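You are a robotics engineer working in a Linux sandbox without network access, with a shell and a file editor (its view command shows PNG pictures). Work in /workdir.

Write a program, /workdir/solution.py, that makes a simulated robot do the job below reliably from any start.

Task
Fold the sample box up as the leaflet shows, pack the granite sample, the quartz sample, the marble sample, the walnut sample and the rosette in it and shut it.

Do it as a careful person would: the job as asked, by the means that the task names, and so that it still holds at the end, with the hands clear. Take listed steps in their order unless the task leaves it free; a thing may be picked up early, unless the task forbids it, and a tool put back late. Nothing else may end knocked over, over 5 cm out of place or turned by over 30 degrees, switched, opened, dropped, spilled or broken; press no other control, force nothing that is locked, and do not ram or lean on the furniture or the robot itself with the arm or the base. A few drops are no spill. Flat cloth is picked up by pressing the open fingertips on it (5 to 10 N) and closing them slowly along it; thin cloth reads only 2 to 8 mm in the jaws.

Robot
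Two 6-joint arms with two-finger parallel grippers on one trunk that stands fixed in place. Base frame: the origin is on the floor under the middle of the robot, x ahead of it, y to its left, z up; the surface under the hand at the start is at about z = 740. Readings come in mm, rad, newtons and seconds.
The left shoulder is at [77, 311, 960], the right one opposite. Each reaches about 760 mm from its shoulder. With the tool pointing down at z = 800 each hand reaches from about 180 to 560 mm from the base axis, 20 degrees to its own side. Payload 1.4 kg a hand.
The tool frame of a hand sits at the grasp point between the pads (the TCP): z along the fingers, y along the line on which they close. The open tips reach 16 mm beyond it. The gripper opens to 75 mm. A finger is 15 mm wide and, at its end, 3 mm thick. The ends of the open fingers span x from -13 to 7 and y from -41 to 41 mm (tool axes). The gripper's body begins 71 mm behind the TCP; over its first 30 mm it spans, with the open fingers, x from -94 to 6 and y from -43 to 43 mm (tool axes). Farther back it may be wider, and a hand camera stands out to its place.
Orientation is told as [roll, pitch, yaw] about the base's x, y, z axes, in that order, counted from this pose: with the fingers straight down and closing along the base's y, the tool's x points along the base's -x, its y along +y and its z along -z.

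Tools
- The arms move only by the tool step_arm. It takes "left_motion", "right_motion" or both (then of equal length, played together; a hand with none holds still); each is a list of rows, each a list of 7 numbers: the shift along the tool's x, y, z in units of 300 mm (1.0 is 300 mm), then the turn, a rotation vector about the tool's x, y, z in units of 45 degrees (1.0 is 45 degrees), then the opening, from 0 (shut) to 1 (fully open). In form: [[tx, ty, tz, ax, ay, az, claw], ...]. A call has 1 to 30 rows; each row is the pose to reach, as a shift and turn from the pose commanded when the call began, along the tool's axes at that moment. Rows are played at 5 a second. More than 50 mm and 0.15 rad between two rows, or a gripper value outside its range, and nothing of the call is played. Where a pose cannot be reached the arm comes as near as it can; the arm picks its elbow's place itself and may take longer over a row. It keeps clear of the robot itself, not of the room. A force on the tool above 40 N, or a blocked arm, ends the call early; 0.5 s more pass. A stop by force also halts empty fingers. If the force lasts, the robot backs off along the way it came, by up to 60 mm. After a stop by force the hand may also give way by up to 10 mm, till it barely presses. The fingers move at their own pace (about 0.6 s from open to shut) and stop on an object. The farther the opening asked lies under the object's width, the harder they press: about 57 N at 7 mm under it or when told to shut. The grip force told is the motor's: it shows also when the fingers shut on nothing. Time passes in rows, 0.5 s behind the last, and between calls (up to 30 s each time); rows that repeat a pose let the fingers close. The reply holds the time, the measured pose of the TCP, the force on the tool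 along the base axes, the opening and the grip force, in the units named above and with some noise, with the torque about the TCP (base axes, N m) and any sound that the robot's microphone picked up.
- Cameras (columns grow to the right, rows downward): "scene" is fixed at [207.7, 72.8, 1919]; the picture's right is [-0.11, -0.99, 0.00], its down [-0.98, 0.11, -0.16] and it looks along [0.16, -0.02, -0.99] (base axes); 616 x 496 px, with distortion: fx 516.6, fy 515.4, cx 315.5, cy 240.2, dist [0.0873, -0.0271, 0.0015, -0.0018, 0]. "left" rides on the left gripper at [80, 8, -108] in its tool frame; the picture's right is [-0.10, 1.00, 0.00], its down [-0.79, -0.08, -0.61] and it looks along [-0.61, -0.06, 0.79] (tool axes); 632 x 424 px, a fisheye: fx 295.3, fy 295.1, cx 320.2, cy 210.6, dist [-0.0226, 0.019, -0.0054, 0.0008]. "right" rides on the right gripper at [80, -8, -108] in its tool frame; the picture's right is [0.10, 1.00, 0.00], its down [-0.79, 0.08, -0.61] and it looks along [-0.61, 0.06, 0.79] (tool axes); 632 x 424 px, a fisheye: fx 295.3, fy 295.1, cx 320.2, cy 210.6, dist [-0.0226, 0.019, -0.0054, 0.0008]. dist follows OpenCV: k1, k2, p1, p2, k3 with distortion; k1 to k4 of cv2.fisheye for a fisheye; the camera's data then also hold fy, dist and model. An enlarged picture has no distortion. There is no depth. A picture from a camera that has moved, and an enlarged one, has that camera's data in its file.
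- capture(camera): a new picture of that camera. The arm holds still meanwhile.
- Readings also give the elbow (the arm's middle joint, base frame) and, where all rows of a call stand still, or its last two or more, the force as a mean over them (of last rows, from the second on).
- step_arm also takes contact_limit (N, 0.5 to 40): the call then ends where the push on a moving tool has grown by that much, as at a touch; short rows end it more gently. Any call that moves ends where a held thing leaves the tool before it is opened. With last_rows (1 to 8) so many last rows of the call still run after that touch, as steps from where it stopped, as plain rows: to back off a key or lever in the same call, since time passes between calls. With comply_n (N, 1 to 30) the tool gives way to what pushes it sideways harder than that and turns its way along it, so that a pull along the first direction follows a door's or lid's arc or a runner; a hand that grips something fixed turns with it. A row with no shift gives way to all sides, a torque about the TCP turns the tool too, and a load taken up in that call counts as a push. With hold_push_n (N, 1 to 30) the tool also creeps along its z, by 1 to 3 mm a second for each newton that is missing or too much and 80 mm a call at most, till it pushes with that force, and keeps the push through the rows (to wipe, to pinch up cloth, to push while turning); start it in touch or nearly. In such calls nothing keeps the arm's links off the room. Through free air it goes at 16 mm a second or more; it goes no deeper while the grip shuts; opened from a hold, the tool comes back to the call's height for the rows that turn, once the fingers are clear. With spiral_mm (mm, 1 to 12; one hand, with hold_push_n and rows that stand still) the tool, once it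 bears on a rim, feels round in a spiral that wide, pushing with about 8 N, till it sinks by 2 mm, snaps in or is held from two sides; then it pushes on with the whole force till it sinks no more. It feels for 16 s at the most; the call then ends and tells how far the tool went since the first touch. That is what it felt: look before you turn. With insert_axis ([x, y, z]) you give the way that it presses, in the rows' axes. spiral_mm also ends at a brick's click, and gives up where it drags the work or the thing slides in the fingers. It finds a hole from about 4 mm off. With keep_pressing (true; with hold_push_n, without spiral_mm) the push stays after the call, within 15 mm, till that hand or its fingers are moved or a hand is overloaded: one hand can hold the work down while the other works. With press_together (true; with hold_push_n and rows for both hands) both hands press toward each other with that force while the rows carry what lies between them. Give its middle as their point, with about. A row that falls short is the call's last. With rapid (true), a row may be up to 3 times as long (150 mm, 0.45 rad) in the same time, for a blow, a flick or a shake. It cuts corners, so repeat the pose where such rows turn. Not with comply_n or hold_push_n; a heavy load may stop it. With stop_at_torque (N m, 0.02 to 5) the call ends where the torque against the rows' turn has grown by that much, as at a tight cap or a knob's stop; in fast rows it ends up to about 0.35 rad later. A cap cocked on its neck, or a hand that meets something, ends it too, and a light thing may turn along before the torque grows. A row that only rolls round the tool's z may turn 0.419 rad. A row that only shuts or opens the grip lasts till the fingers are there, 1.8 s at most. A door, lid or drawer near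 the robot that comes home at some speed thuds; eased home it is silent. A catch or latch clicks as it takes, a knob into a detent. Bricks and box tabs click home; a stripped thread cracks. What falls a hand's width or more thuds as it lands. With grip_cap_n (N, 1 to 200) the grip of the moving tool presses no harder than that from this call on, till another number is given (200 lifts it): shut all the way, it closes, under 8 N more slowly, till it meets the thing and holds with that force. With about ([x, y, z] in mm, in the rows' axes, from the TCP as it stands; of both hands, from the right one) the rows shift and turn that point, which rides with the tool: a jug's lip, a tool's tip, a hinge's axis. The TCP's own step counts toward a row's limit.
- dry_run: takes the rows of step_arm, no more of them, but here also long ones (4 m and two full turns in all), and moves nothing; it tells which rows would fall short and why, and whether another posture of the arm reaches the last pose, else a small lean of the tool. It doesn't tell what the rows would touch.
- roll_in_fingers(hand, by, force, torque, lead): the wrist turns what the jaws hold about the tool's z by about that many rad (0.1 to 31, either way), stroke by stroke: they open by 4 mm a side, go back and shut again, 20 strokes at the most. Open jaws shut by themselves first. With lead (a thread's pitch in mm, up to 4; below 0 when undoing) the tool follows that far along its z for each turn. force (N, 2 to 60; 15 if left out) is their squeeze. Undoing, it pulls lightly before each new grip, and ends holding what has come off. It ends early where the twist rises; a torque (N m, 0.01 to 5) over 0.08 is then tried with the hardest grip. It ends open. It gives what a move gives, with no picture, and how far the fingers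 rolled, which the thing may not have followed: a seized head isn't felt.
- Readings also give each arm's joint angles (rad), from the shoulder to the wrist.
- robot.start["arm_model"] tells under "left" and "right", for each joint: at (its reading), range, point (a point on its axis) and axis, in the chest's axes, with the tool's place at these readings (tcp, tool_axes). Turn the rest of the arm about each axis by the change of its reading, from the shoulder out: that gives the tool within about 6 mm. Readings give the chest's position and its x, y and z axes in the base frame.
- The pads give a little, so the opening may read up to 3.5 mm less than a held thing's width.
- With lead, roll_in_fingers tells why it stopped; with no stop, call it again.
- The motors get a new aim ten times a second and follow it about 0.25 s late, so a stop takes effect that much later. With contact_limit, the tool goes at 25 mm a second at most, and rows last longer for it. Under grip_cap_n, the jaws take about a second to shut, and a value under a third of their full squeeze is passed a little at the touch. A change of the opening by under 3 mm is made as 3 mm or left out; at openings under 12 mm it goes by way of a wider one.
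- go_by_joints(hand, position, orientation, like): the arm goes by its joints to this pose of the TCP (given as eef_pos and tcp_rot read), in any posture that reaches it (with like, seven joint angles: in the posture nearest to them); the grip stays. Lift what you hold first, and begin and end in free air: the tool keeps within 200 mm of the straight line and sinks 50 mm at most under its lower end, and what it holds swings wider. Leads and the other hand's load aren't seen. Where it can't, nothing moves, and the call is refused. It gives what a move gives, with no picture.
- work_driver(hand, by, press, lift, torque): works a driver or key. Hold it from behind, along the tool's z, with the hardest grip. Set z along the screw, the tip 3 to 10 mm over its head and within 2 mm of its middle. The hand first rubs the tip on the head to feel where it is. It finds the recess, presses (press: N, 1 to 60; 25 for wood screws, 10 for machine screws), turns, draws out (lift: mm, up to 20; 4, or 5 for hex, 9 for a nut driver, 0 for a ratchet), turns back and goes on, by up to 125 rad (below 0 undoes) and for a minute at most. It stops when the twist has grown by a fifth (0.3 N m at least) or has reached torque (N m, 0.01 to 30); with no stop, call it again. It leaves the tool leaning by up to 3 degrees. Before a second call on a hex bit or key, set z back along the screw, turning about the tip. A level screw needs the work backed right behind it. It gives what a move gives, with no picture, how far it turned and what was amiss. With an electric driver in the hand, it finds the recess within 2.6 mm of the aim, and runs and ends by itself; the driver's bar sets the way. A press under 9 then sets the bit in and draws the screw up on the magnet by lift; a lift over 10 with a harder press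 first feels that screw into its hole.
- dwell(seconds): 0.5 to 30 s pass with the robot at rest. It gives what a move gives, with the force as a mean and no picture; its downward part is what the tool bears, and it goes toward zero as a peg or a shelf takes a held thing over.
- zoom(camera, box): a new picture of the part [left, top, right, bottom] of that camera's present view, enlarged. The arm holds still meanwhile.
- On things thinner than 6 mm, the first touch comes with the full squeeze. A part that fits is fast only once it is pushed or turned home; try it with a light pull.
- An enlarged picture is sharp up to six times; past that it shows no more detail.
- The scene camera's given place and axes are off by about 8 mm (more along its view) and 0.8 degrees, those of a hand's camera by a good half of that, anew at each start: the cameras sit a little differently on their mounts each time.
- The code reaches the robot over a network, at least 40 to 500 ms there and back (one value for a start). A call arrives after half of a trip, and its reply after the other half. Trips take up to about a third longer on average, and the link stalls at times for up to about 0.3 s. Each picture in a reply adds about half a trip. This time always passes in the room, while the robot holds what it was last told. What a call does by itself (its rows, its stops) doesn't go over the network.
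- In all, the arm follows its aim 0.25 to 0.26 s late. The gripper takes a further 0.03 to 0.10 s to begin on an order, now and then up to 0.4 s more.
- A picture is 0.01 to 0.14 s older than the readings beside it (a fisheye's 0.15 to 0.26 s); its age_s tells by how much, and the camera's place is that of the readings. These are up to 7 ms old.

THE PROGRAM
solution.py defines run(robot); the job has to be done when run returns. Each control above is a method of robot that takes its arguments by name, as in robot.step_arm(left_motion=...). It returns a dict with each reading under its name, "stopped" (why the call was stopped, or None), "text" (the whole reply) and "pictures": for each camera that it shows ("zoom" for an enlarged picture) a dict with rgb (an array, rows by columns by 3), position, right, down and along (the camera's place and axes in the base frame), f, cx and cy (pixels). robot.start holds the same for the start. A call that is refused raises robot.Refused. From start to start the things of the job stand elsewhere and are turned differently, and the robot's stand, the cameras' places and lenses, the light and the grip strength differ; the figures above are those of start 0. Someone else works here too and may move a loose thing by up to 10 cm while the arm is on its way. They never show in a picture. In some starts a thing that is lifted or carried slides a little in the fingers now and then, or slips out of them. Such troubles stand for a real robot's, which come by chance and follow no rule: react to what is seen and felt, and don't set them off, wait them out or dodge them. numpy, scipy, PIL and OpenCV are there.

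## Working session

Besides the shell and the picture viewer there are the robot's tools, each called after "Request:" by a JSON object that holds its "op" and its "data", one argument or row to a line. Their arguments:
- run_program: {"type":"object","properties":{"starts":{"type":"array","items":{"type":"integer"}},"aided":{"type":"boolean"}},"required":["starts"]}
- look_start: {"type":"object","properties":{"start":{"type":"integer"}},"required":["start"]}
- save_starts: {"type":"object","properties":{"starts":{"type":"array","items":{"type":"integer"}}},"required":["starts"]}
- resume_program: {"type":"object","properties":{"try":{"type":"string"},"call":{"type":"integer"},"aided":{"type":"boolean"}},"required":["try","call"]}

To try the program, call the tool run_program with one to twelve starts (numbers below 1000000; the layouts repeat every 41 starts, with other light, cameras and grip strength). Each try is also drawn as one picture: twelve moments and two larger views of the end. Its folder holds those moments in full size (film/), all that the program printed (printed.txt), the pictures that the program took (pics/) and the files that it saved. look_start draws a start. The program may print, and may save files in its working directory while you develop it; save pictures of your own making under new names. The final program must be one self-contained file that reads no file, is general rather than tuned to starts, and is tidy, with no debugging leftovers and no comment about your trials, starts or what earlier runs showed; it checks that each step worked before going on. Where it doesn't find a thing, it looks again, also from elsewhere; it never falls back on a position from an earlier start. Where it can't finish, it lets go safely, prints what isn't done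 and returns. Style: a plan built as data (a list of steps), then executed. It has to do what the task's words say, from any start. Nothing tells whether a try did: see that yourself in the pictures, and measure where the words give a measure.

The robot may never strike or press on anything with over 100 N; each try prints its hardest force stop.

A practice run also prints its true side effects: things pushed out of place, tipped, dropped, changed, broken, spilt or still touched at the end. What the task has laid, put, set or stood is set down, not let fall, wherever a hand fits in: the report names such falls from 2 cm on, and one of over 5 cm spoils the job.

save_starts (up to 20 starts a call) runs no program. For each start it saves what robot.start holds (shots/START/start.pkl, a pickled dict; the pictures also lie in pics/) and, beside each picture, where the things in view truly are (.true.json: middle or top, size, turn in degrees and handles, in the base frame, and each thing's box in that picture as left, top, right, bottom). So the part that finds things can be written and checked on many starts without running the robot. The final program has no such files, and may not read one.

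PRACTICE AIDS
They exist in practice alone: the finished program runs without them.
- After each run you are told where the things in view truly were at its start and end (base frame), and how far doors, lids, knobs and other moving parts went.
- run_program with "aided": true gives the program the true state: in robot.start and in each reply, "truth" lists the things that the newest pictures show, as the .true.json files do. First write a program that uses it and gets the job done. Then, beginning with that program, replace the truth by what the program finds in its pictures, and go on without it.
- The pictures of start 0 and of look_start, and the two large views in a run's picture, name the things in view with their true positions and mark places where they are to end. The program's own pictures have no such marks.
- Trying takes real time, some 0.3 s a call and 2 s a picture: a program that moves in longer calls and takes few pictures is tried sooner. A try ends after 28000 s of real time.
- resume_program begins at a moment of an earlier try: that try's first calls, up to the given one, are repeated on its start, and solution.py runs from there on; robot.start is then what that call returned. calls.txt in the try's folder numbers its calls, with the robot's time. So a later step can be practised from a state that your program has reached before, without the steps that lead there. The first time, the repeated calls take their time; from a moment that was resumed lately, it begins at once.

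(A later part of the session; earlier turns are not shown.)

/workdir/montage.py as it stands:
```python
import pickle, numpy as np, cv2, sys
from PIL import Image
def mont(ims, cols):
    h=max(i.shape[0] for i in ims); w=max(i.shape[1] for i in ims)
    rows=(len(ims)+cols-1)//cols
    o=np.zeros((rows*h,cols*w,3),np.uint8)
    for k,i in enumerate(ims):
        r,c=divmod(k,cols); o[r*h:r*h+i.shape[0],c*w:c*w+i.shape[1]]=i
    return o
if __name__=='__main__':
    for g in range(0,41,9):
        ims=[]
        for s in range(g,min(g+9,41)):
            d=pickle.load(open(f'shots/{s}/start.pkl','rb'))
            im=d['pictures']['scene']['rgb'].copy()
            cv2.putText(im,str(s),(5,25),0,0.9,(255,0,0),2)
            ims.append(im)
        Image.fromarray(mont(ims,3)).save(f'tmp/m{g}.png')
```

View /workdir/tmp/m0.png

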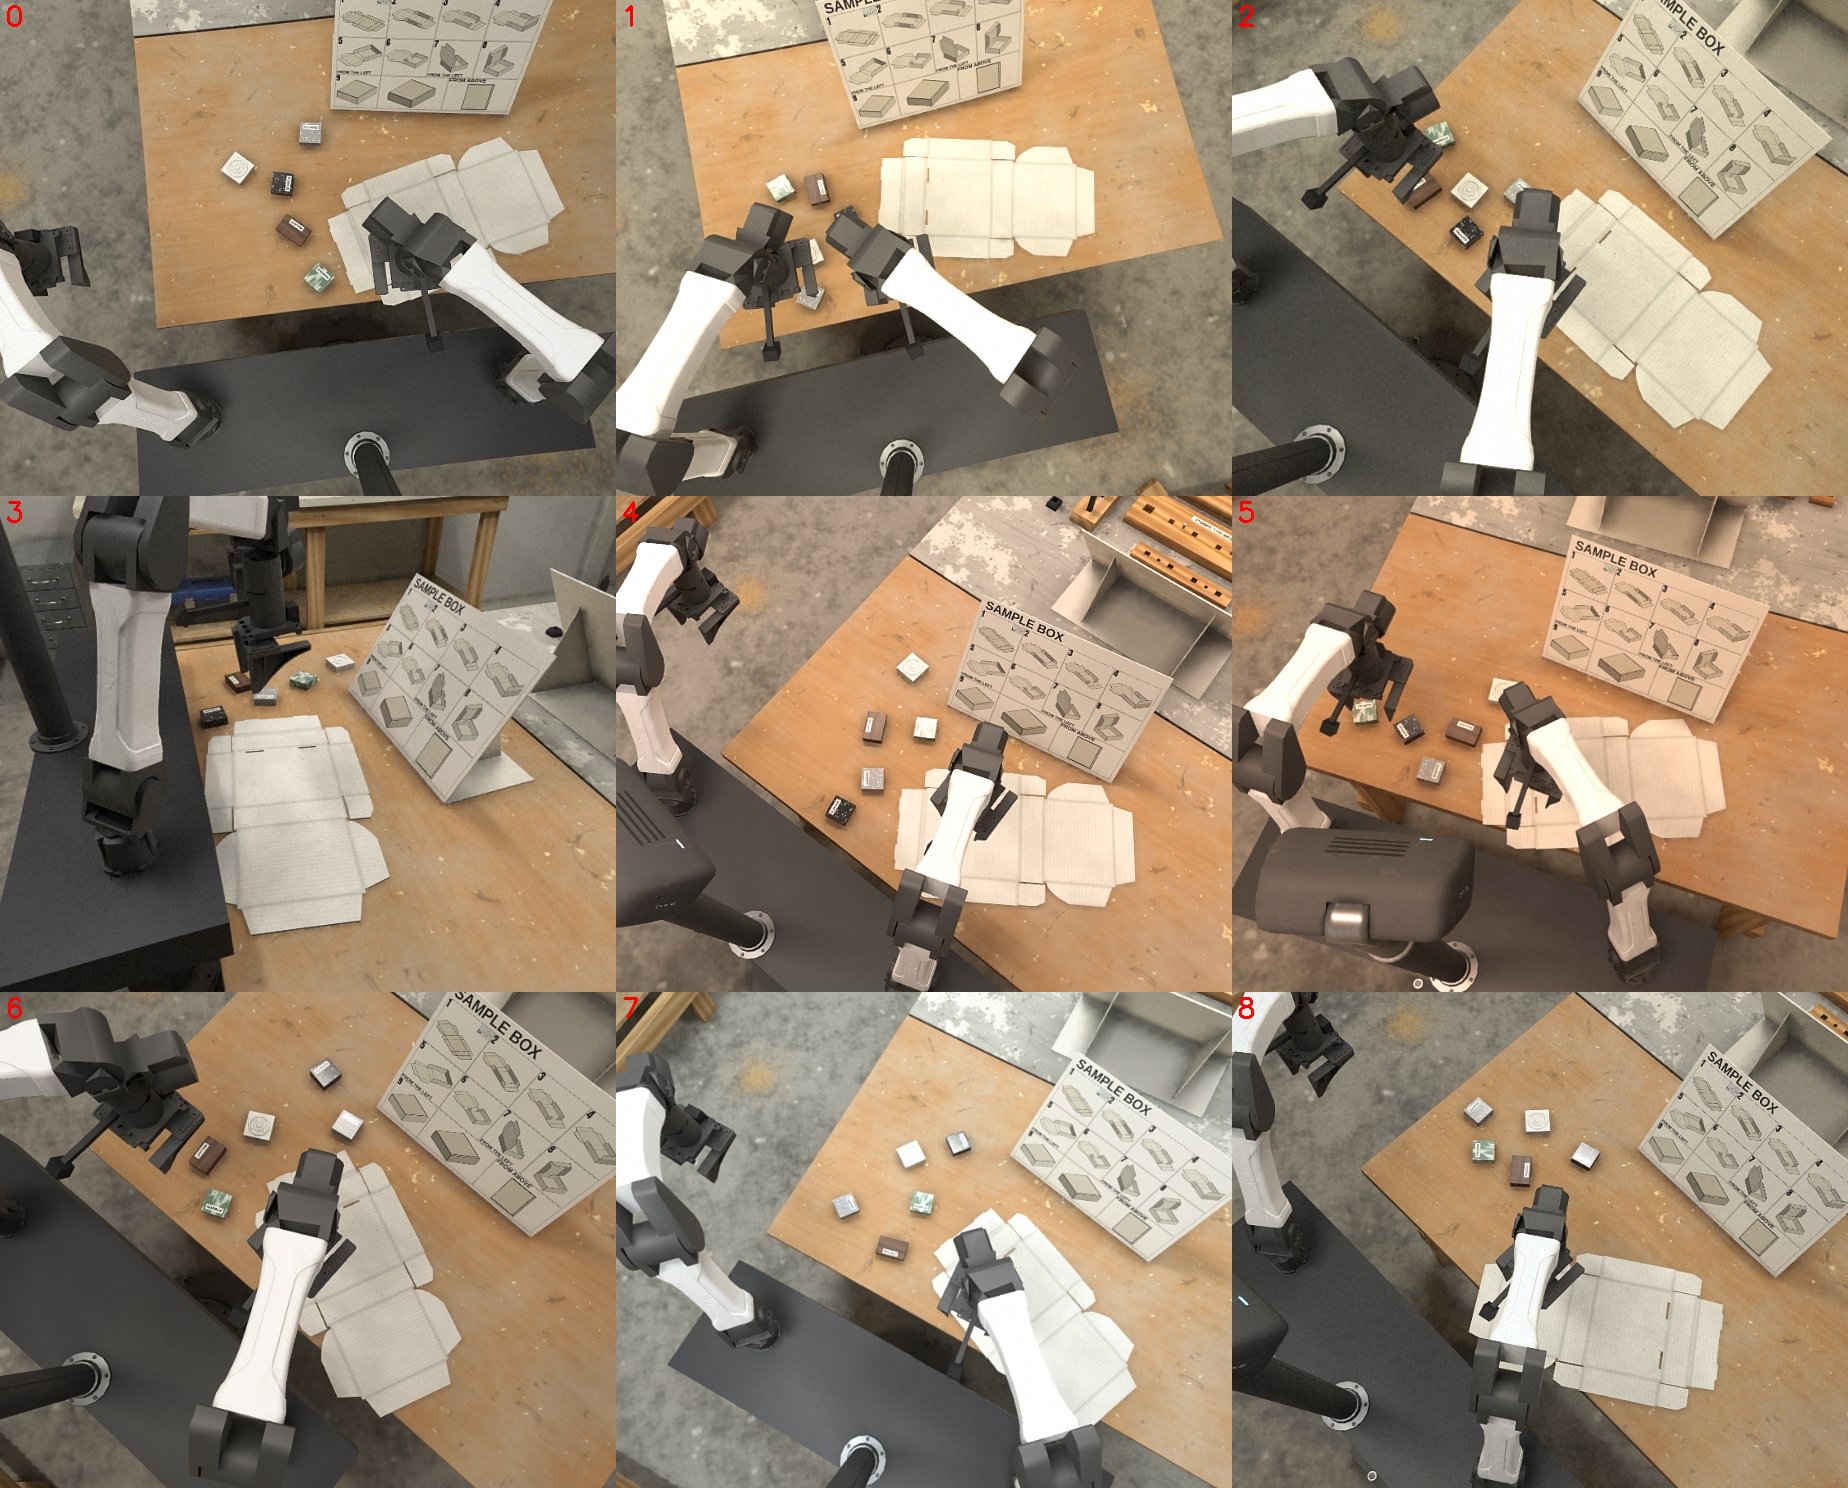

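```bash
cd /workdir; cat > solution.py <<'EOF'
import numpy as np, pickle
def run(robot):
    print([m for m in dir(robot) if not m.startswith('_')])
    r=robot.zoom(camera='scene',box=[320,0,560,130])
    print(r['text']); print({k:(v if k!='rgb' else v.shape) for k,v in r['pictures']['zoom'].items()})
    r=robot.go_by_joints(hand='right',position=[250,-520,1000],orientation=[0,0,0])
    print(r['text'])
    r=robot.capture(camera='scene')
    print(r['text'])
    r=robot.zoom(camera='scene',box=[320,120,580,320])
    r=robot.zoom(camera='scene',box=[320,160,440,320])
    r=robot.zoom(camera='scene',box=[440,120,580,280])
    r=robot.zoom(camera='scene',box=[200,100,350,310])
    r=robot.go_by_joints(hand='right',position=[560,-170,1000],orientation=[0,-0.4,0])
    print(r['text'])
    r=robot.capture(camera='right')
    r=robot.step_arm(right_motion=[[0,0,0,0,0,0,1]])
    print(r['text'], r.keys(), r['pictures'].keys())
    r=robot.go_by_joints(hand='right',position=[500,-170,1000],orientation=[0,-0.1,0])
    r=robot.capture(camera='right')
    r=robot.zoom(camera='right',box=[160,150,480,400])
    for t in r.get('truth',[]): print(t)
    r=robot.capture(camera='scene')
    for t in r.get('truth',[]): print(t)
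EOF
```

```text
(no output)
```

Request:
{"op": "run_program", "data": {
  "starts": [0],
  "aided": true
}}

```text
start 0: the program crashed; ended at 2 s after 8 calls; force stops 0; side effects: none; picture: runs/004_start0/film.png
truly, at the start (base frame, mm): sample box middle [399.0, -193.0, 741.0], turned -167.0 degrees; granite sample middle [539.0, 104.0, 750.0], turned -14.0 degrees; sample box inside top [400.0, -194.0, 743.0], turned -167.0 degrees; quartz sample middle [652.0, 25.0, 750.0], turned 80.0 degrees; marble sample middle [311.0, 48.0, 750.0], turned 41.0 degrees; walnut sample middle [427.0, 92.0, 749.0], turned 48.0 degrees; rosette middle [589.0, 204.0, 750.0], turned -133.0 degrees; sample box right front ear middle [256.0, -117.0, 741.0], turned to -0.0 degrees (shut 90.0, open 0.0); sample box wall top middle [368.0, -60.0, 741.0], turned to -0.0 degrees (shut 90.0, open 0.0); sample box front wall middle [374.0, -89.0, 741.0], turned to -0.0 degrees (shut 90.0, open 0.0); sample box right side middle [281.0, -221.0, 741.0], turned to 0.0 degrees (shut 90.0, open 0.0); sample box inner wall middle [361.0, -33.0, 741.0], turned to -0.0 degrees (shut 90.0, open 0.0); sample box right back ear middle [306.0, -325.0, 741.0], turned to 0.0 degrees (shut 90.0, open 0.0); sample box left front ear middle [493.0, -60.0, 741.0], turned to -0.0 degrees (shut 90.0, open 0.0); sample box back wall middle [424.0, -297.0, 741.0], turned to -0.0 degrees (shut 90.0, open 0.0); sample box left side middle [518.0, -164.0, 741.0], turned to 0.0 degrees (shut 90.0, open 0.0)
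truly, at the end (base frame, mm): sample box middle [399.0, -193.0, 741.0], turned -167.0 degrees; granite sample middle [539.0, 104.0, 750.0], turned -14.0 degrees; sample box inside top [400.0, -194.0, 743.0], turned -167.0 degrees; quartz sample middle [652.0, 25.0, 750.0], turned 80.0 degrees; marble sample middle [311.0, 48.0, 750.0], turned 41.0 degrees; walnut sample middle [427.0, 92.0, 749.0], turned 48.0 degrees; rosette middle [589.0, 204.0, 750.0], turned -133.0 degrees; sample box right lid wing middle [340.0, -426.0, 741.0], turned to 0.0 degrees (shut 90.0, open 0.0); sample box right back ear middle [306.0, -325.0, 741.0], turned to 0.0 degrees (shut 90.0, open 0.0); sample box lid flap middle [471.0, -491.0, 741.0], turned to 0.0 degrees (shut 90.0, open 0.0); sample box lid middle [448.0, -396.0, 741.0], turned to 0.0 degrees (shut 90.0, open 0.0); sample box back wall middle [424.0, -297.0, 741.0], turned to -0.0 degrees (shut 90.0, open 0.0); sample box right side middle [281.0, -221.0, 741.0], turned to 0.0 degrees (shut 90.0, open 0.0); sample box left lid wing middle [558.0, -373.0, 741.0], turned to 0.0 degrees (shut 90.0, open 0.0)
truly, parts that move: sample box right front ear turns from 90 (shut) to 0 (open) degrees: -0 at the start, -0 to -0 on the way, -0 at the end; sample box wall top turns from 90 (shut) to 0 (open) degrees: -0 at the start, -0 to -0 on the way, -0 at the end; sample box front wall turns from 90 (shut) to 0 (open) degrees: -0 at the start, -0 to -0 on the way, -0 at the end; sample box right side turns from 90 (shut) to 0 (open) degrees: 0 at the start, 0 to 0 on the way, 0 at the end; sample box inner wall turns from 90 (shut) to 0 (open) degrees: -0 at the start, -0 to -0 on the way, -0 at the end; sample box right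 back ear turns from 90 (shut) to 0 (open) degrees: 0 at the start, 0 to 0 on the way, 0 at the end; sample box left front ear turns from 90 (shut) to 0 (open) degrees: -0 at the start, -0 to -0 on the way, -0 at the end; sample box back wall turns from 90 (shut) to 0 (open) degrees: -0 at the start, -0 to -0 on the way, -0 at the end
['Refused', 'start']
2.61 times; it has an f, cx and cy of its own
{'position': array([ 207.7,   72.8, 1919. ]), 'right': array([-0.1083, -0.9941,  0.    ]), 'down': array([-0.981 ,  0.1068, -0.162 ]), 'along': array([ 0.1611, -0.0175, -0.9868]), 'f': 1350.2, 'cx': -12.0, 'cy': 661.5, 'age_s': 0.115, 'rgb': (500, 616, 3)}
time_s: 1.8
left_eef_pos: [334.2, 516.2, 952.0]
left_tcp_rot: [0.016, -0.002, 0.002]
left_wrist_force: [0.6, 0.9, 0.0]
left_wrist_torque: [0.01, -0.02, -0.01]
left_gripper_width: 75.0
left_grip_force: 0.1
left_joint angles: [-0.592, 0.431, 0.0, 1.412, 1.29, 1.583, -0.59]
left_elbow: [168.0, 373.1, 1200.0]
right_eef_pos: [249.7, -521.9, 1000.6]
right_tcp_rot: [-0.016, 0.004, 0.0]
right_wrist_force: [0.7, -0.1, -0.1]
right_wrist_torque: [-0.06, 0.04, -0.02]
right_gripper_width: 75.0
right_grip_force: 0.0
right_joint angles: [-0.752, 0.188, 0.0, 1.539, 1.408, 1.585, -0.75]
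right_elbow: [111.2, -347.0, 1219.0]
chest position: [0.0, -0.0, 960.0]
chest axes: [[1.0, -0.0001, 0.0], [0.0001, 1.0, 0.0], [0.0, 0.0, 1.0]]
taken
Traceback (most recent call last):
  File "solution.py", line 14, in run
    r=robot.go_by_joints(hand='right',position=[560,-170,1000],orientation=[0,-0.4,0])
Refused: it found no way there; nothing moved
```

```bash
cd /workdir; ls -R runs/004_start0 | head -60; cat runs/004_start0/calls.txt; ls pics
```

```text
runs/004_start0:
calls.txt
film
film.png
pics
printed.txt
solution.py

runs/004_start0/film:
00_0s.png
01_0s.png
02_0s.png
03_2s.png
04_2s.png
05_2s.png
06_2s.png
07_2s.png
08_2s.png
09_2s.png
10_2s.png
11_2s.png

runs/004_start0/pics:
000_left.json
000_left.png
000_right.json
000_right.png
000_scene.json
000_scene.png
001_zoom.json
001_zoom.png
003_scene.json
003_scene.png
004_zoom.json
004_zoom.png
005_zoom.json
005_zoom.png
006_zoom.json
006_zoom.png
007_zoom.json
007_zoom.png
1 0.1 s zoom
2 1.8 s go_by_joints
3 1.8 s capture
4 1.9 s zoom
5 2.0 s zoom
6 2.1 s zoom
7 2.2 s zoom
```

View /workdir/runs/004_start0/pics/004_zoom.png

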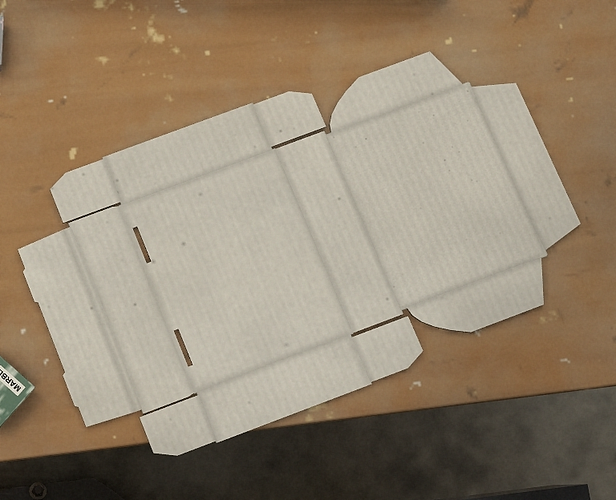

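```bash
cd /workdir; cat > solution.py <<'EOF'
import numpy as np, pickle, cv2
def proj(p,X):
    d=np.array(X,float)-p['position']
    x,y,z=d@p['right'],d@p['down'],d@p['along']
    return p['cx']+p['f']*x/z,p['cy']+p['f']*y/z
def run(robot):
    r=robot.go_by_joints(hand='right',position=[200,-560,1000],orientation=[0,0,0])
    r=robot.capture(camera='scene')
    for t in r.get('truth',[]): print(t)
    for y in range(3):
        for x in range(2):
            robot.zoom(camera='scene',box=[330+x*105,100+y*60,330+x*105+120,100+y*60+97])
    robot.zoom(camera='scene',box=[330,90,560,290])
    for y in range(3):
        for x in range(3):
            robot.zoom(camera='scene',box=[280+x*80,220+y*60,280+x*80+120,220+y*60+97])
EOF
```

```text
(no output)
```

Request:
{"op": "run_program", "data": {
  "starts": [4],
  "aided": true
}}

```text
start 4: the program ran to its end; ended at 4 s after 18 calls; force stops 0; side effects: none; picture: runs/005_start4/film.png
truly, at the start (base frame, mm): sample box middle [408.0, -228.0, 741.0], turned -147.0 degrees; granite sample middle [256.0, 56.0, 750.0], turned -170.0 degrees; sample box inside top [408.0, -229.0, 743.0], turned -147.0 degrees; quartz sample middle [356.0, 45.0, 750.0], turned -143.0 degrees; marble sample middle [527.0, 26.0, 750.0], turned 120.0 degrees; walnut sample middle [458.0, 123.0, 749.0], turned -152.0 degrees; rosette middle [636.0, 149.0, 750.0], turned -95.0 degrees; sample box front wall middle [349.0, -138.0, 741.0], turned to -0.0 degrees (shut 90.0, open 0.0); sample box wall top middle [333.0, -114.0, 741.0], turned to -0.0 degrees (shut 90.0, open 0.0); sample box right front ear middle [247.0, -204.0, 741.0], turned to -0.0 degrees (shut 90.0, open 0.0); sample box right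 side middle [305.0, -294.0, 741.0], turned to 0.0 degrees (shut 90.0, open 0.0); sample box inner wall middle [317.0, -90.0, 741.0], turned to -0.0 degrees (shut 90.0, open 0.0); sample box left front ear middle [451.0, -71.0, 741.0], turned to -0.0 degrees (shut 90.0, open 0.0); sample box back wall middle [466.0, -317.0, 741.0], turned to -0.0 degrees (shut 90.0, open 0.0); sample box left side middle [510.0, -161.0, 741.0], turned to 0.0 degrees (shut 90.0, open 0.0); sample box right back ear middle [364.0, -384.0, 741.0], turned to 0.0 degrees (shut 90.0, open 0.0)
truly, at the end (base frame, mm): sample box middle [408.0, -228.0, 741.0], turned -147.0 degrees; granite sample middle [256.0, 56.0, 750.0], turned -170.0 degrees; sample box inside top [408.0, -229.0, 743.0], turned -147.0 degrees; quartz sample middle [356.0, 45.0, 750.0], turned -143.0 degrees; marble sample middle [527.0, 26.0, 750.0], turned 120.0 degrees; walnut sample middle [458.0, 123.0, 749.0], turned -152.0 degrees; rosette middle [636.0, 149.0, 750.0], turned -95.0 degrees; sample box right back ear middle [364.0, -384.0, 741.0], turned to 0.0 degrees (shut 90.0, open 0.0); sample box right lid wing middle [430.0, -467.0, 741.0], turned to 0.0 degrees (shut 90.0, open 0.0); sample box right side middle [305.0, -294.0, 741.0], turned to 0.0 degrees (shut 90.0, open 0.0); sample box right front ear middle [247.0, -204.0, 741.0], turned to -0.0 degrees (shut 90.0, open 0.0); sample box lid middle [522.0, -403.0, 741.0], turned to 0.0 degrees (shut 90.0, open 0.0); sample box back wall middle [466.0, -317.0, 741.0], turned to -0.0 degrees (shut 90.0, open 0.0)
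truly, parts that move: sample box front wall turns from 90 (shut) to 0 (open) degrees: -0 at the start, -0 to -0 on the way, -0 at the end; sample box wall top turns from 90 (shut) to 0 (open) degrees: -0 at the start, -0 to -0 on the way, -0 at the end; sample box right front ear turns from 90 (shut) to 0 (open) degrees: -0 at the start, -0 to -0 on the way, -0 at the end; sample box right side turns from 90 (shut) to 0 (open) degrees: 0 at the start, 0 to 0 on the way, 0 at the end; sample box inner wall turns from 90 (shut) to 0 (open) degrees: -0 at the start, -0 to -0 on the way, -0 at the end; sample box left front ear turns from 90 (shut) to 0 (open) degrees: -0 at the start, -0 to -0 on the way, -0 at the end; sample box back wall turns from 90 (shut) to 0 (open) degrees: -0 at the start, -0 to -0 on the way, -0 at the end; sample box left side turns from 90 (shut) to 0 (open) degrees: 0 at the start, 0 to 0 on the way, 0 at the end
{'name': 'sample box', 'centre': [408.0, -228.0, 741.0], 'size': [193.0, 163.0, 3.0], 'yaw': -147.0, 'tilt': 0, 'foot_top_z': [740.0, 743.0]}
{'name': 'granite sample', 'centre': [256.0, 56.0, 750.0], 'size': [50.0, 50.0, 20.0], 'yaw': -170.0, 'tilt': 0, 'foot_top_z': [740.0, 760.0]}
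{'name': 'sample box inside', 'top': [408.0, -229.0, 743.0], 'size': [166.0, 126.0], 'yaw': -147.0}
{'name': 'quartz sample', 'centre': [356.0, 45.0, 750.0], 'size': [50.0, 50.0, 20.0], 'yaw': -143.0, 'tilt': 0, 'foot_top_z': [740.0, 760.0]}
{'name': 'marble sample', 'centre': [527.0, 26.0, 750.0], 'size': [50.0, 50.0, 20.0], 'yaw': 120.0, 'tilt': 0, 'foot_top_z': [740.0, 760.0]}
{'name': 'walnut sample', 'centre': [458.0, 123.0, 749.0], 'size': [70.0, 45.0, 19.0], 'yaw': -152.0, 'tilt': 0, 'foot_top_z': [740.0, 759.0]}
{'name': 'rosette', 'centre': [636.0, 149.0, 750.0], 'size': [56.0, 56.0, 20.0], 'yaw': -95.0, 'tilt': 0, 'foot_top_z': [740.0, 759.0]}
{'name': 'sample box right back ear', 'centre': [364.0, -384.0, 741.0], 'handles': [[379.0, -400.0, 741.0]], 'moves': 'turns', 'axis': [-0.84, -0.55, 0.0], 'pivot': [348.0, -360.0, 741.0], 'now': 0.0, 'shut_open': [90.0, 0.0]}
{'name': 'sample box right lid wing', 'centre': [430.0, -467.0, 741.0], 'handles': [[424.0, -485.0, 741.0]], 'moves': 'turns', 'axis': [-0.55, 0.84, 0.0], 'pivot': [445.0, -453.0, 741.0], 'now': 0.0, 'shut_open': [90.0, 0.0]}
{'name': 'sample box right side', 'centre': [305.0, -294.0, 741.0], 'moves': 'turns', 'axis': [-0.55, 0.84, 0.0], 'pivot': [327.0, -280.0, 741.0], 'now': 0.0, 'shut_open': [90.0, 0.0]}
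{'name': 'sample box right front ear', 'centre': [247.0, -204.0, 741.0], 'handles': [[238.0, -183.0, 741.0]], 'moves': 'turns', 'axis': [0.84, 0.55, 0.0], 'pivot': [262.0, -229.0, 741.0], 'now': -0.0, 'shut_open': [90.0, 0.0]}
{'name': 'sample box lid', 'centre': [522.0, -403.0, 741.0], 'moves': 'turns', 'axis': [-0.84, -0.55, 0.0], 'pivot': [480.0, -339.0, 741.0], 'now': 0.0, 'shut_open': [90.0, 0.0]}
{'name': 'sample box back wall', 'centre': [466.0, -317.0, 741.0], 'moves': 'turns', 'axis': [-0.84, -0.55, 0.0], 'pivot': [452.0, -296.0, 741.0], 'now': -0.0, 'shut_open': [90.0, 0.0]}
```

```bash
cd /workdir; python3 - <<'EOF'
from montage import *
ims=[np.array(Image.open(f'runs/005_start4/pics/{i:03d}_zoom.png').convert('RGB')) for i in range(3,9)]
Image.fromarray(mont(ims,2)).save('tmp/a.png')
EOF
```

```text
(no output)
```

View /workdir/tmp/a.png

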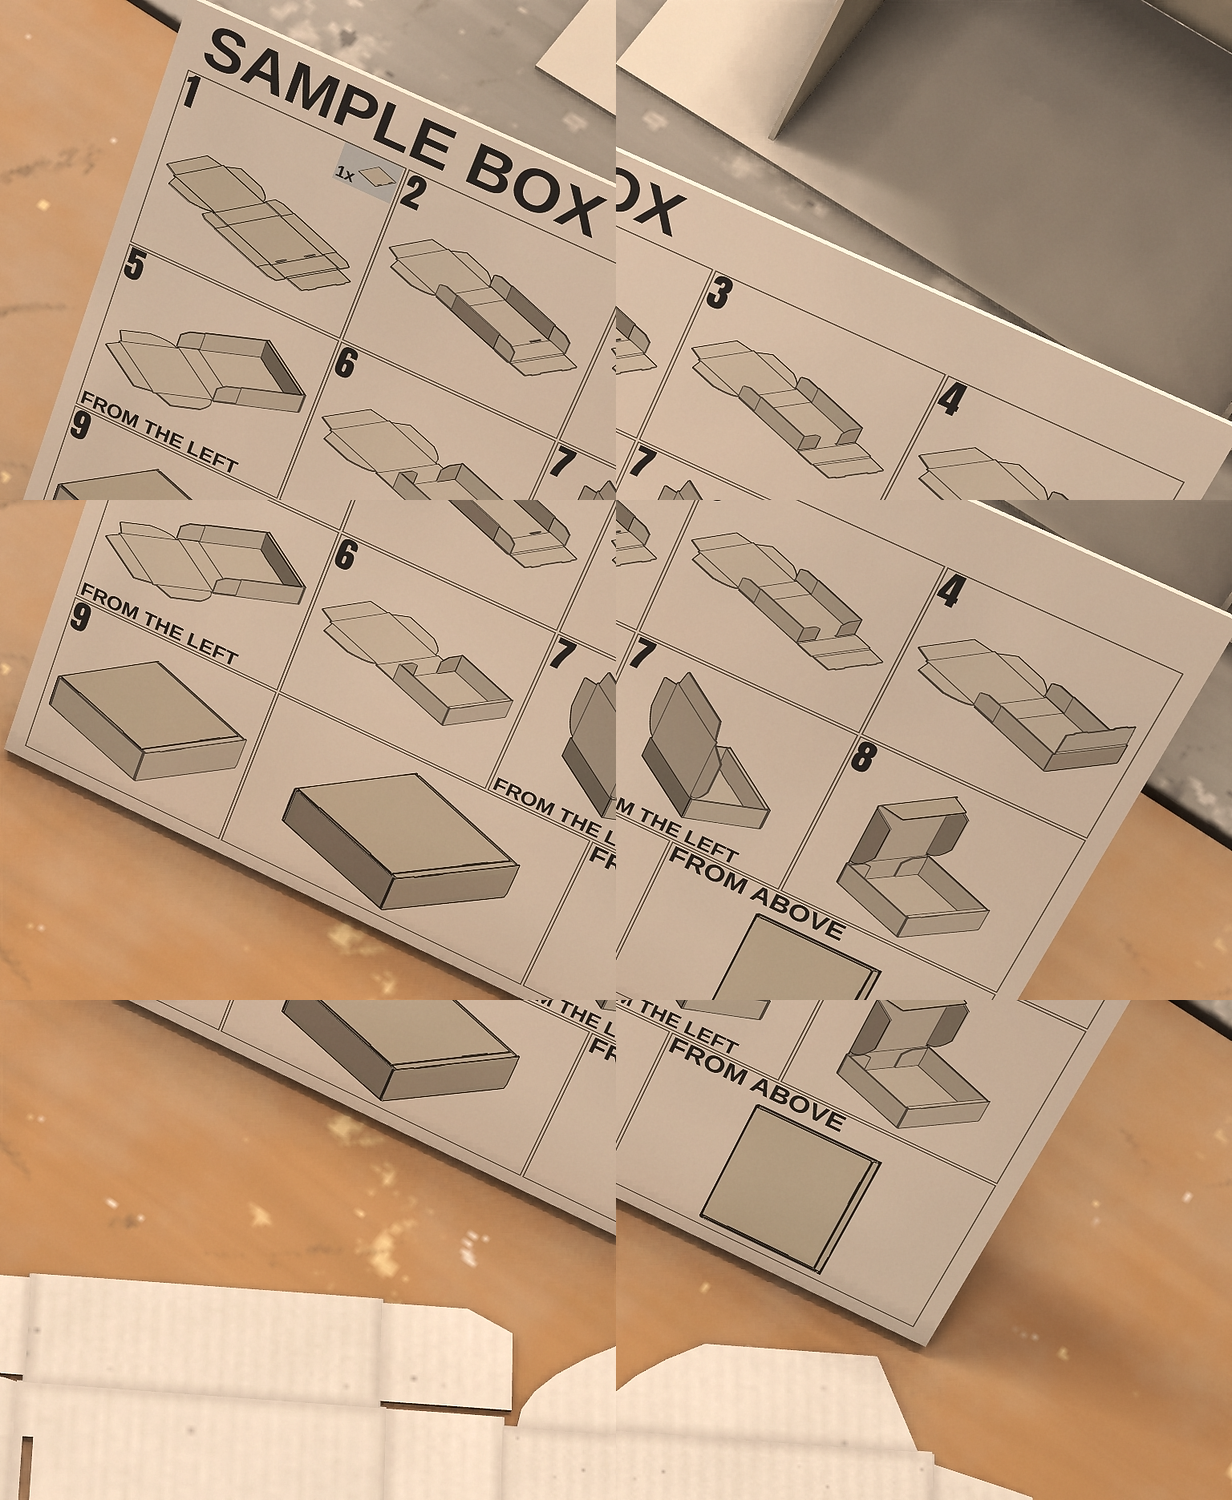

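View /workdir/runs/005_start4/pics/009_zoom.png

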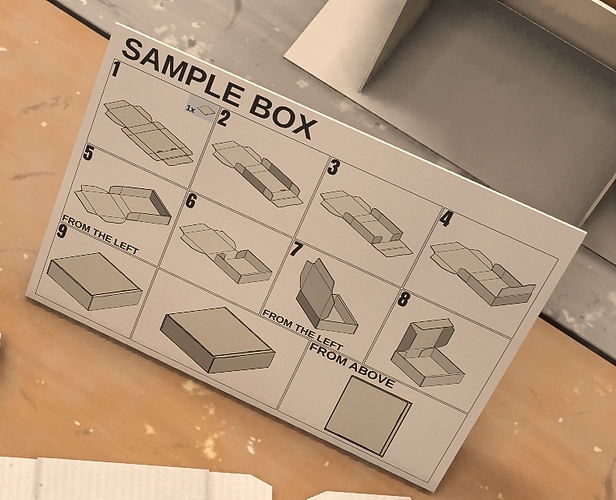

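```bash
cd /workdir
python3 - <<'EOF'
import json,pickle,numpy as np
np.set_printoptions(precision=1,suppress=True,linewidth=200)
from collections import defaultdict
D=defaultdict(list)
for s in range(41):
    T={}
    for c in ['scene','left','right']:
        for t in json.load(open(f'/workdir/shots/{s}/pics/000_{c}.true.json'))['things']: T[t['name']]=t
    b=T['sample box']; a=np.radians(b['yaw']); R=np.array([[np.cos(a),-np.sin(a),0],[np.sin(a),np.cos(a),0],[0,0,1]])
    for n,t in T.items():
        if 'pivot' in t:
            D[n].append(np.r_[(np.array(t['centre'])-b['centre'])@R,(np.array(t['pivot'])-b['centre'])@R,np.array(t['axis'])@R,t['now'],t['shut_open'], t['pivot'][2]])
    d=pickle.load(open(f'/workdir/shots/{s}/start.pkl','rb'))
    p=d['pictures']['scene']
    print(s,p['position'],np.round(p['along'],2).tolist(),p['f'],p['rgb'].shape,p['model'],d['pictures']['left']['rgb'].shape,d['pictures']['left']['f'],d['chest position'],b['foot_top_z'], d['left_eef_pos'],d['right_eef_pos'])
for n,v in D.items(): print(n,len(v),np.mean(v,0))
EOF
python3 -c "
import cv2,scipy,numpy;print(cv2.__version__,scipy.__version__,numpy.__version__)
import importlib
for m in ['matplotlib','mujoco','numba','torch','sklearn','skimage']:
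    try: importlib.import_module(m);print(m,'ok')
    except Exception as e: print(m,'no')
"; which gcc g++ cc clang
```

```text
0 [ 207.7   72.8 1919. ] [0.16, -0.02, -0.99] 516.6 (496, 616, 3) radial (424, 632, 3) 295.3 [0.0, -0.0, 960.0] [740.0, 743.0] [333.8, 516.5, 952.0] [253.1, -100.5, 1010.4]
1 [ 248.8 -117.9 1805.8] [0.14, -0.03, -0.99] 437.2 (496, 616, 3) radial (424, 632, 3) 295.3 [0.2, 0.1, 960.1] [740.0, 743.0] [308.6, 125.9, 951.3] [263.4, -72.4, 985.4]
2 [ 252.2 -196.7 1808.5] [0.2, 0.17, -0.97] 540.4 (496, 616, 3) radial (424, 632, 3) 295.3 [0.1, -0.1, 959.9] [740.0, 743.0] [341.5, 197.1, 950.9] [313.7, -113.6, 993.8]
3 [ 156.3 -786.6 1357.9] [0.24, 0.78, -0.59] 503.2 (496, 616, 3) radial (424, 632, 3) 295.3 [0.1, -0.2, 960.0] [740.0, 743.0] [307.3, 245.0, 995.5] [269.6, -43.2, 950.5]
4 [  46.2 -356.7 2219. ] [0.3, 0.22, -0.93] 675.4 (496, 616, 3) radial (424, 632, 3) 295.3 [0.1, 0.1, 960.1] [740.0, 743.0] [344.9, 502.7, 950.4] [338.9, -201.3, 975.0]
5 [ -67.9 -172.1 2136.3] [0.35, 0.11, -0.93] 675.4 (496, 616, 3) radial (424, 632, 3) 295.3 [0.1, 0.0, 959.9] [740.0, 743.0] [327.9, 298.4, 972.7] [270.3, -30.4, 950.6]
6 [ 265.5 -239.3 1766.9] [0.13, 0.11, -0.98] 506.6 (496, 616, 3) radial (424, 632, 3) 295.3 [-0.1, 0.2, 960.0] [740.0, 743.0] [303.3, 140.2, 1006.0] [300.0, -146.8, 989.3]
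7 [ 186.8  -16.9 1868.6] [0.21, 0.12, -0.97] 474.1 (496, 616, 3) radial (424, 632, 3) 295.3 [0.1, 0.1, 960.0] [740.0, 743.0] [278.5, 573.5, 950.5] [268.4, -48.0, 951.0]
8 [ 126.6 -351.1 2161.1] [0.24, 0.24, -0.94] 675.4 (496, 616, 3) radial (424, 632, 3) 295.3 [0.1, 0.1, 960.2] [740.0, 743.0] [316.5, 539.6, 952.6] [320.4, -91.5, 951.4]
9 [   9.7 -256.9 2106.2] [0.33, 0.21, -0.92] 675.4 (496, 616, 3) radial (424, 632, 3) 295.3 [-0.0, -0.2, 959.9] [740.0, 743.0] [324.1, 352.3, 951.2] [271.6, -3.0, 950.8]
10 [ 276.9 -832.8 1473.5] [0.24, 0.7, -0.68] 494.5 (496, 616, 3) radial (424, 632, 3) 295.3 [0.0, 0.0, 960.0] [740.0, 743.0] [257.3, 466.1, 1022.4] [317.8, -100.4, 950.8]
11 [ 282.4  265.7 1769.1] [0.27, -0.22, -0.94] 517.5 (496, 616, 3) radial (424, 632, 3) 295.3 [0.1, 0.2, 959.9] [740.0, 743.0] [310.0, 244.6, 950.5] [272.1, -12.0, 972.5]
12 [ 232.9 -396.4 1789.5] [0.17, 0.2, -0.96] 444.8 (496, 616, 3) radial (424, 632, 3) 295.3 [0.1, -0.0, 960.0] [740.0, 743.0] [318.3, 104.6, 950.7] [297.7, -151.4, 984.9]
13 [ 212.4 -247.9 1832.7] [0.27, 0.13, -0.95] 603.6 (496, 616, 3) radial (424, 632, 3) 295.3 [-0.1, 0.0, 959.9] [740.0, 743.0] [318.8, 99.2, 951.1] [297.0, -150.8, 1013.0]
14 [  97.2  383.1 2211. ] [0.24, -0.32, -0.92] 675.4 (496, 616, 3) radial (424, 632, 3) 295.3 [0.1, 0.2, 960.2] [740.0, 743.0] [329.4, 521.0, 950.5] [352.1, -179.6, 950.6]
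15 [ 201.1 -294.3 1802.8] [0.2, 0.15, -0.97] 581.7 (496, 616, 3) radial (424, 632, 3) 295.3 [0.0, 0.1, 960.0] [740.0, 743.0] [309.6, 123.5, 972.7] [370.3, -212.4, 950.2]
16 [ 181.  -202.6 1803. ] [0.25, 0.18, -0.95] 480.9 (496, 616, 3) radial (424, 632, 3) 295.3 [0.0, -0.1, 960.1] [740.0, 743.0] [334.7, 276.7, 980.6] [323.2, -83.6, 950.3]
17 [ 244.4 -128.4 1871.1] [0.28, -0.02, -0.96] 675.4 (496, 616, 3) radial (424, 632, 3) 295.3 [-0.1, -0.1, 959.9] [740.0, 743.0] [262.6, 462.1, 970.4] [309.5, -127.5, 983.9]
18 [ 204.8 -208.5 1714.6] [0.28, 0.18, -0.94] 521.7 (496, 616, 3) radial (424, 632, 3) 295.3 [-0.1, -0.1, 960.2] [740.0, 743.0] [323.5, 228.0, 1015.1] [271.3, -32.1, 986.7]
19 [ 118.5 -426.1 1800.2] [0.14, 0.21, -0.97] 481.2 (496, 616, 3) radial (424, 632, 3) 295.3 [0.1, -0.0, 960.0] [740.0, 743.0] [324.3, 82.0, 951.3] [299.5, -256.4, 1008.1]
20 [ 158.4 -298.7 1748.3] [0.14, 0.28, -0.95] 495.5 (496, 616, 3) radial (424, 632, 3) 295.3 [0.1, 0.1, 959.8] [740.0, 743.0] [281.4, 276.8, 991.3] [272.4, -10.4, 982.4]
21 [  97.4 -763.1 1378.3] [0.42, 0.69, -0.59] 551.8 (496, 616, 3) radial (424, 632, 3) 295.3 [-0.0, -0.1, 959.8] [740.0, 743.0] [340.7, 198.6, 952.2] [272.2, -31.9, 951.6]
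22 [ 243.1  -14.4 1890.6] [0.2, 0.03, -0.98] 482.5 (496, 616, 3) radial (424, 632, 3) 295.3 [-0.1, -0.0, 960.0] [740.0, 743.0] [351.6, 487.7, 953.1] [325.8, -222.9, 1012.9]
23 [ -11.3 -842.2 1421. ] [0.43, 0.64, -0.64] 583.0 (496, 616, 3) radial (424, 632, 3) 295.3 [-0.2, 0.0, 960.0] [740.0, 743.0] [312.9, 113.2, 952.4] [338.5, -203.4, 951.5]
24 [ 187.  -208.9 1782. ] [0.13, 0.16, -0.98] 512.4 (496, 616, 3) radial (424, 632, 3) 295.3 [0.2, 0.2, 960.1] [740.0, 743.0] [275.5, 184.4, 1021.2] [266.7, -55.7, 951.2]
25 [ 208.2 -197.2 1782.6] [0.28, 0.16, -0.95] 511.0 (496, 616, 3) radial (424, 632, 3) 295.3 [0.1, -0.2, 960.1] [740.0, 743.0] [295.0, 157.9, 995.8] [268.4, -51.1, 950.3]
26 [ -933.7 -1163.6  2101. ] [0.6, 0.56, -0.57] 675.4 (496, 616, 3) radial (424, 632, 3) 295.3 [-0.1, 0.1, 959.9] [740.0, 743.0] [319.7, 400.0, 951.0] [272.5, 9.2, 950.4]
27 [ 188.2 -303.7 1769.5] [0.28, 0.25, -0.93] 494.1 (496, 616, 3) radial (424, 632, 3) 295.3 [-0.0, -0.1, 960.0] [740.0, 743.0] [335.4, 210.0, 951.3] [320.8, -93.0, 951.5]
28 [ 186.2   55.  1898.6] [0.21, 0.02, -0.98] 493.1 (496, 616, 3) radial (424, 632, 3) 295.3 [0.1, 0.0, 960.0] [740.0, 743.0] [315.1, 536.3, 950.8] [360.5, -158.0, 950.5]
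29 [ -12.7 -406.6 2189.8] [0.24, 0.19, -0.95] 603.6 (496, 616, 3) radial (424, 632, 3) 295.3 [-0.0, 0.1, 960.1] [740.0, 743.0] [344.9, 502.4, 951.3] [289.0, -166.9, 1023.5]
30 [ 196.8 -389.4 1792.9] [0.18, 0.25, -0.95] 592.3 (496, 616, 3) radial (424, 632, 3) 295.3 [0.1, -0.1, 959.9] [740.0, 743.0] [298.5, 151.3, 997.6] [296.2, -154.2, 989.8]
31 [ 143.8 -521.8 2097.8] [0.17, 0.28, -0.95] 675.4 (496, 616, 3) radial (424, 632, 3) 295.3 [-0.0, -0.1, 960.0] [740.0, 743.0] [318.6, 106.7, 974.0] [354.3, -177.2, 950.6]
32 [ 297.7 -362.1 1738.2] [0.12, 0.34, -0.93] 472.8 (496, 616, 3) radial (424, 632, 3) 295.3 [-0.2, -0.0, 960.1] [740.0, 743.0] [317.8, 234.8, 950.6] [318.1, -103.9, 977.4]
33 [ 297.6 -505.1 1560.2] [0.3, 0.54, -0.79] 445.8 (496, 616, 3) radial (424, 632, 3) 295.3 [-0.1, -0.1, 960.1] [740.0, 743.0] [276.9, 281.7, 1021.8] [272.3, -0.4, 950.6]
34 [  20.4 -269.8 2138.2] [0.34, 0.09, -0.94] 675.4 (496, 616, 3) radial (424, 632, 3) 295.3 [-0.0, 0.2, 959.9] [740.0, 743.0] [293.4, 158.9, 977.0] [254.0, -97.0, 1004.6]
35 [ 276.8 -118.  1876.7] [0.23, 0.11, -0.97] 551.7 (496, 616, 3) radial (424, 632, 3) 295.3 [-0.0, -0.2, 960.1] [740.0, 743.0] [242.3, 484.6, 1011.0] [258.4, -90.3, 1002.4]
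36 [  45.8 -342.  2117.8] [0.3, 0.15, -0.94] 675.4 (496, 616, 3) radial (424, 632, 3) 295.3 [-0.0, 0.2, 959.9] [740.0, 743.0] [306.8, 133.9, 952.7] [295.6, -156.3, 1017.0]
37 [ 225.4 -350.5 1853.3] [0.17, 0.23, -0.96] 422.3 (496, 616, 3) radial (424, 632, 3) 295.3 [-0.0, -0.1, 960.0] [740.0, 743.0] [330.0, 520.4, 951.5] [301.8, -144.0, 996.5]
38 [ 303.3  223.2 1845. ] [0.18, -0.3, -0.94] 571.1 (496, 616, 3) radial (424, 632, 3) 295.3 [0.1, 0.1, 960.1] [740.0, 743.0] [247.7, 481.2, 1008.9] [310.7, -119.2, 988.1]
39 [ 190.6 -721.2 1572.7] [0.17, 0.66, -0.73] 534.9 (496, 616, 3) radial (424, 632, 3) 295.3 [-0.0, 0.0, 959.9] [740.0, 743.0] [340.0, 200.6, 951.3] [271.1, -27.7, 983.5]
40 [-218.4 -988.2 1568.1] [0.45, 0.69, -0.57] 675.4 (496, 616, 3) radial (424, 632, 3) 295.3 [-0.0, 0.2, 959.8] [740.0, 743.0] [317.2, 234.3, 950.3] [268.2, -54.0, 999.3]
sample box right front ear 40 [ 121.9 -107.7    0.   122.7  -78.4    0.    -1.     0.     0.     0.    90.     0.   741. ]
sample box wall top 39 [  -0.1 -136.2    0.    -0.1 -132.6    0.    -1.     0.     0.     0.    90.     0.   741. ]
sample box front wall 39 [  -0.  -107.3    0.    -0.   -81.6    0.    -1.     0.     0.     0.    90.     0.   741. ]
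sample box right side 41 [122.2  -0.2   0.   96.5  -0.2   0.   -0.   -1.    0.    0.   90.    0.  741. ]
sample box inner wall 38 [  -0.1 -164.5   -0.    -0.1 -139.5    0.    -1.     0.     0.     0.    90.     0.   741. ]
sample box right back ear 41 [122.2 106.6   0.  123.   77.9   0.    1.   -0.    0.    0.   90.    0.  741. ]
sample box left front ear 26 [-122.  -107.4    0.  -122.8  -78.     0.    -1.     0.     0.     0.    90.     0.   741. ]
sample box back wall 41 [  0.2 107.2   0.    0.2  81.6   0.    1.   -0.    0.    0.   90.    0.  741. ]
sample box left side 27 [-122.1    0.2    0.   -96.5    0.2    0.     0.     1.     0.     0.    90.     0.   741. ]
sample box right lid wing 17 [112.  212.3  -0.1  92.4 209.2  -0.1  -0.   -1.    0.    0.   90.    0.  741. ]
sample box lid 13 [  0.6 209.3  -0.1   0.5 132.6  -0.1   1.   -0.    0.    0.   90.    0.  741. ]
sample box lid flap 2 [  1.7 306.6   0.    1.8 285.7   0.    1.   -0.    0.    0.   90.    0.  741. ]
sample box left lid wing 2 [-110.4  213.3    0.   -90.8  210.4    0.     0.     1.     0.     0.    90.     0.   741. ]
sample box left back ear 3 [-121.7  107.6    0.  -122.2   79.     0.     1.    -0.     0.     0.    90.     0.   741. ]
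4.12.0 1.16.1 2.3.5
matplotlib no
mujoco ok
numba no
torch no
sklearn no
skimage nowhich: no gcc in (/usr/local/sbin:/usr/local/bin:/usr/sbin:/usr/bin:/sbin:/bin)
which: no g++ in (/usr/local/sbin:/usr/local/bin:/usr/sbin:/usr/bin:/sbin:/bin)
which: no cc in (/usr/local/sbin:/usr/local/bin:/usr/sbin:/usr/bin:/sbin:/bin)
which: no clang in (/usr/local/sbin:/usr/local/bin:/usr/sbin:/usr/bin:/sbin:/bin)
```

```bash
cd /workdir; python3 -c "import mujoco;print(mujoco.__version__)"; cat > kin.py <<'EOF'
import numpy as np, pickle
from scipy.spatial.transform import Rotation as Rot
R0=np.diag([-1.,1.,-1.])
def rpy2R(r): return Rot.from_euler('xyz',r).as_matrix()@R0
def R2rpy(R): return Rot.from_matrix(R@R0).as_euler('xyz')
def rv(v): return Rot.from_rotvec(v).as_matrix()
def logR(R): return Rot.from_matrix(R).as_rotvec()
IDX=[0,1,3,4,5,6]
class Kin:
    def __init__(s,m,chest=(0,0,960.)):
        s.at=np.array(m['at'])[IDX]; s.rng=np.array(m['range'])[IDX]
        s.pt=np.array(m['point'])[IDX]+chest; s.ax=np.array(m['axis'])[IDX]; s.ax/=np.linalg.norm(s.ax,axis=1)[:,None]
        s.p=np.array(m['tcp'])+chest; s.R=Rot.from_matrix(np.array(m['tool_axes']).T).as_matrix()
    def fk(s,q,full=False):
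        R=np.eye(3);t=np.zeros(3);P=[];A=[]
        for i in range(6):
            P.append(R@s.pt[i]+t);A.append(R@s.ax[i])
            a=s.ax[i];th=q[i]-s.at[i];K=np.array([[0,-a[2],a[1]],[a[2],0,-a[0]],[-a[1],a[0],0]])
            Ri=np.eye(3)+np.sin(th)*K+(1-np.cos(th))*K@K
            t=t+R@(s.pt[i]-Ri@s.pt[i]);R=R@Ri
        if full: return R@s.p+t,R@s.R,np.array(P),np.array(A)
        return R@s.p+t,R@s.R
    def ik(s,p,R,q0=None,it=60):
        q=np.array(s.at if q0 is None else q0,float)
        for _ in range(it):
            pp,RR,P,A=s.fk(q,True)
            e=np.r_[(p-pp)/200,logR(R@RR.T)]
            if np.abs(e).max()<1e-4: break
            J=np.r_[np.cross(A,pp-P).T/200,A.T]
            dq=np.linalg.solve(J.T@J+1e-3*np.eye(6),J.T@e)
            dq*=min(1,0.4/np.abs(dq).max())
            q=np.clip(q+dq,s.rng[:,0],s.rng[:,1])
        return q,np.abs(e).max()
def load(s=0):
    d=pickle.load(open(f'/workdir/shots/{s}/start.pkl','rb'))
    return {h:Kin(d['arm_model'][h]) for h in ('left','right')},d
EOF
python3 - <<'EOF'
from kin import *
np.set_printoptions(precision=2,suppress=True,linewidth=200)
K,d=load(0)
for h in K:
    p,R,P,A=K[h].fk(np.array([0,0,1.57,0,1.5708,0]),True); print(h,p,R,P,A,sep='\n')
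K2,d2=load(5)
for h in K: print(K[h].fk(np.array(d2[h+'_joint angles'])[IDX])[0],d2[h+'_eef_pos'],K2[h].fk(np.array([0,0,1.57,0,1.5708,0]))[0])
k=K['right']
for x in range(200,800,50):
    o=[]
    for pitch in np.arange(-90,61,15):
        q,e=k.ik(np.array([x,-300,760.]),rpy2R([0,np.radians(pitch),0]),[0,0.5,1.2,0.5,1.57,0])
        o.append(f'{pitch}' if e<1e-3 else ' . ')
    print(x,o)
EOF
```

```text
3.10.0
left
[ 565.27  300.   1240.43]
[[ 0.  0.  1.]
 [-0.  1. -0.]
 [-1. -0.  0.]]
[[  60.    300.    919.1 ]
 [  80.02  300.01  960.  ]
 [  80.02  300.01 1223.95]
 [ 324.91  299.94 1284.23]
 [ 398.89  300.02 1323.86]
 [ 434.22  299.98 1284.33]]
[[ 0.  0. -1.]
 [ 0.  1.  0.]
 [ 0.  1.  0.]
 [ 0.  1.  0.]
 [-0.  0.  1.]
 [-1.  0. -0.]]
right
[ 565.31 -300.06 1240.27]
[[ 0.  0.  1.]
 [-0.  1. -0.]
 [-1. -0.  0.]]
[[  60.   -300.    919.1 ]
 [  80.01 -299.93  960.  ]
 [  79.99 -300.01 1224.  ]
 [ 324.96 -300.01 1284.18]
 [ 398.88 -300.04 1323.75]
 [ 434.26 -300.05 1284.24]]
[[ 0.  0.  1.]
 [ 0.  1.  0.]
 [ 0.  1.  0.]
 [ 0.  1. -0.]
 [ 0. -0. -1.]
 [ 1. -0.  0.]]
[328.02 298.06 972.89] [327.9, 298.4, 972.7] [ 565.33  300.02 1240.33]
[270.41 -30.71 950.74] [270.3, -30.4, 950.6] [ 565.25 -300.   1240.38]
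200 [' . ', ' . ', ' . ', ' . ', ' . ', '-15', '0', '15', '30', '45', '60']
250 [' . ', ' . ', ' . ', ' . ', '-30', '-15', '0', '15', '30', '45', '60']
300 [' . ', ' . ', ' . ', ' . ', '-30', '-15', '0', '15', '30', '45', ' . ']
350 [' . ', ' . ', ' . ', '-45', '-30', '-15', '0', '15', '30', ' . ', ' . ']
400 [' . ', ' . ', '-60', '-45', '-30', '-15', '0', '15', '30', ' . ', ' . ']
450 [' . ', ' . ', '-60', '-45', '-30', '-15', '0', '15', ' . ', ' . ', ' . ']
500 [' . ', ' . ', '-60', '-45', '-30', '-15', '0', ' . ', ' . ', ' . ', ' . ']
550 [' . ', '-75', '-60', '-45', '-30', '-15', '0', ' . ', ' . ', ' . ', ' . ']
600 [' . ', '-75', '-60', '-45', '-30', '-15', ' . ', ' . ', ' . ', ' . ', ' . ']
650 ['-90', '-75', '-60', '-45', '-30', ' . ', ' . ', ' . ', ' . ', ' . ', ' . ']
700 ['-90', '-75', '-60', '-45', ' . ', ' . ', ' . ', ' . ', ' . ', ' . ', ' . ']
750 ['-90', '-75', '-60', ' . ', ' . ', ' . ', ' . ', ' . ', ' . ', ' . ', ' . ']
```

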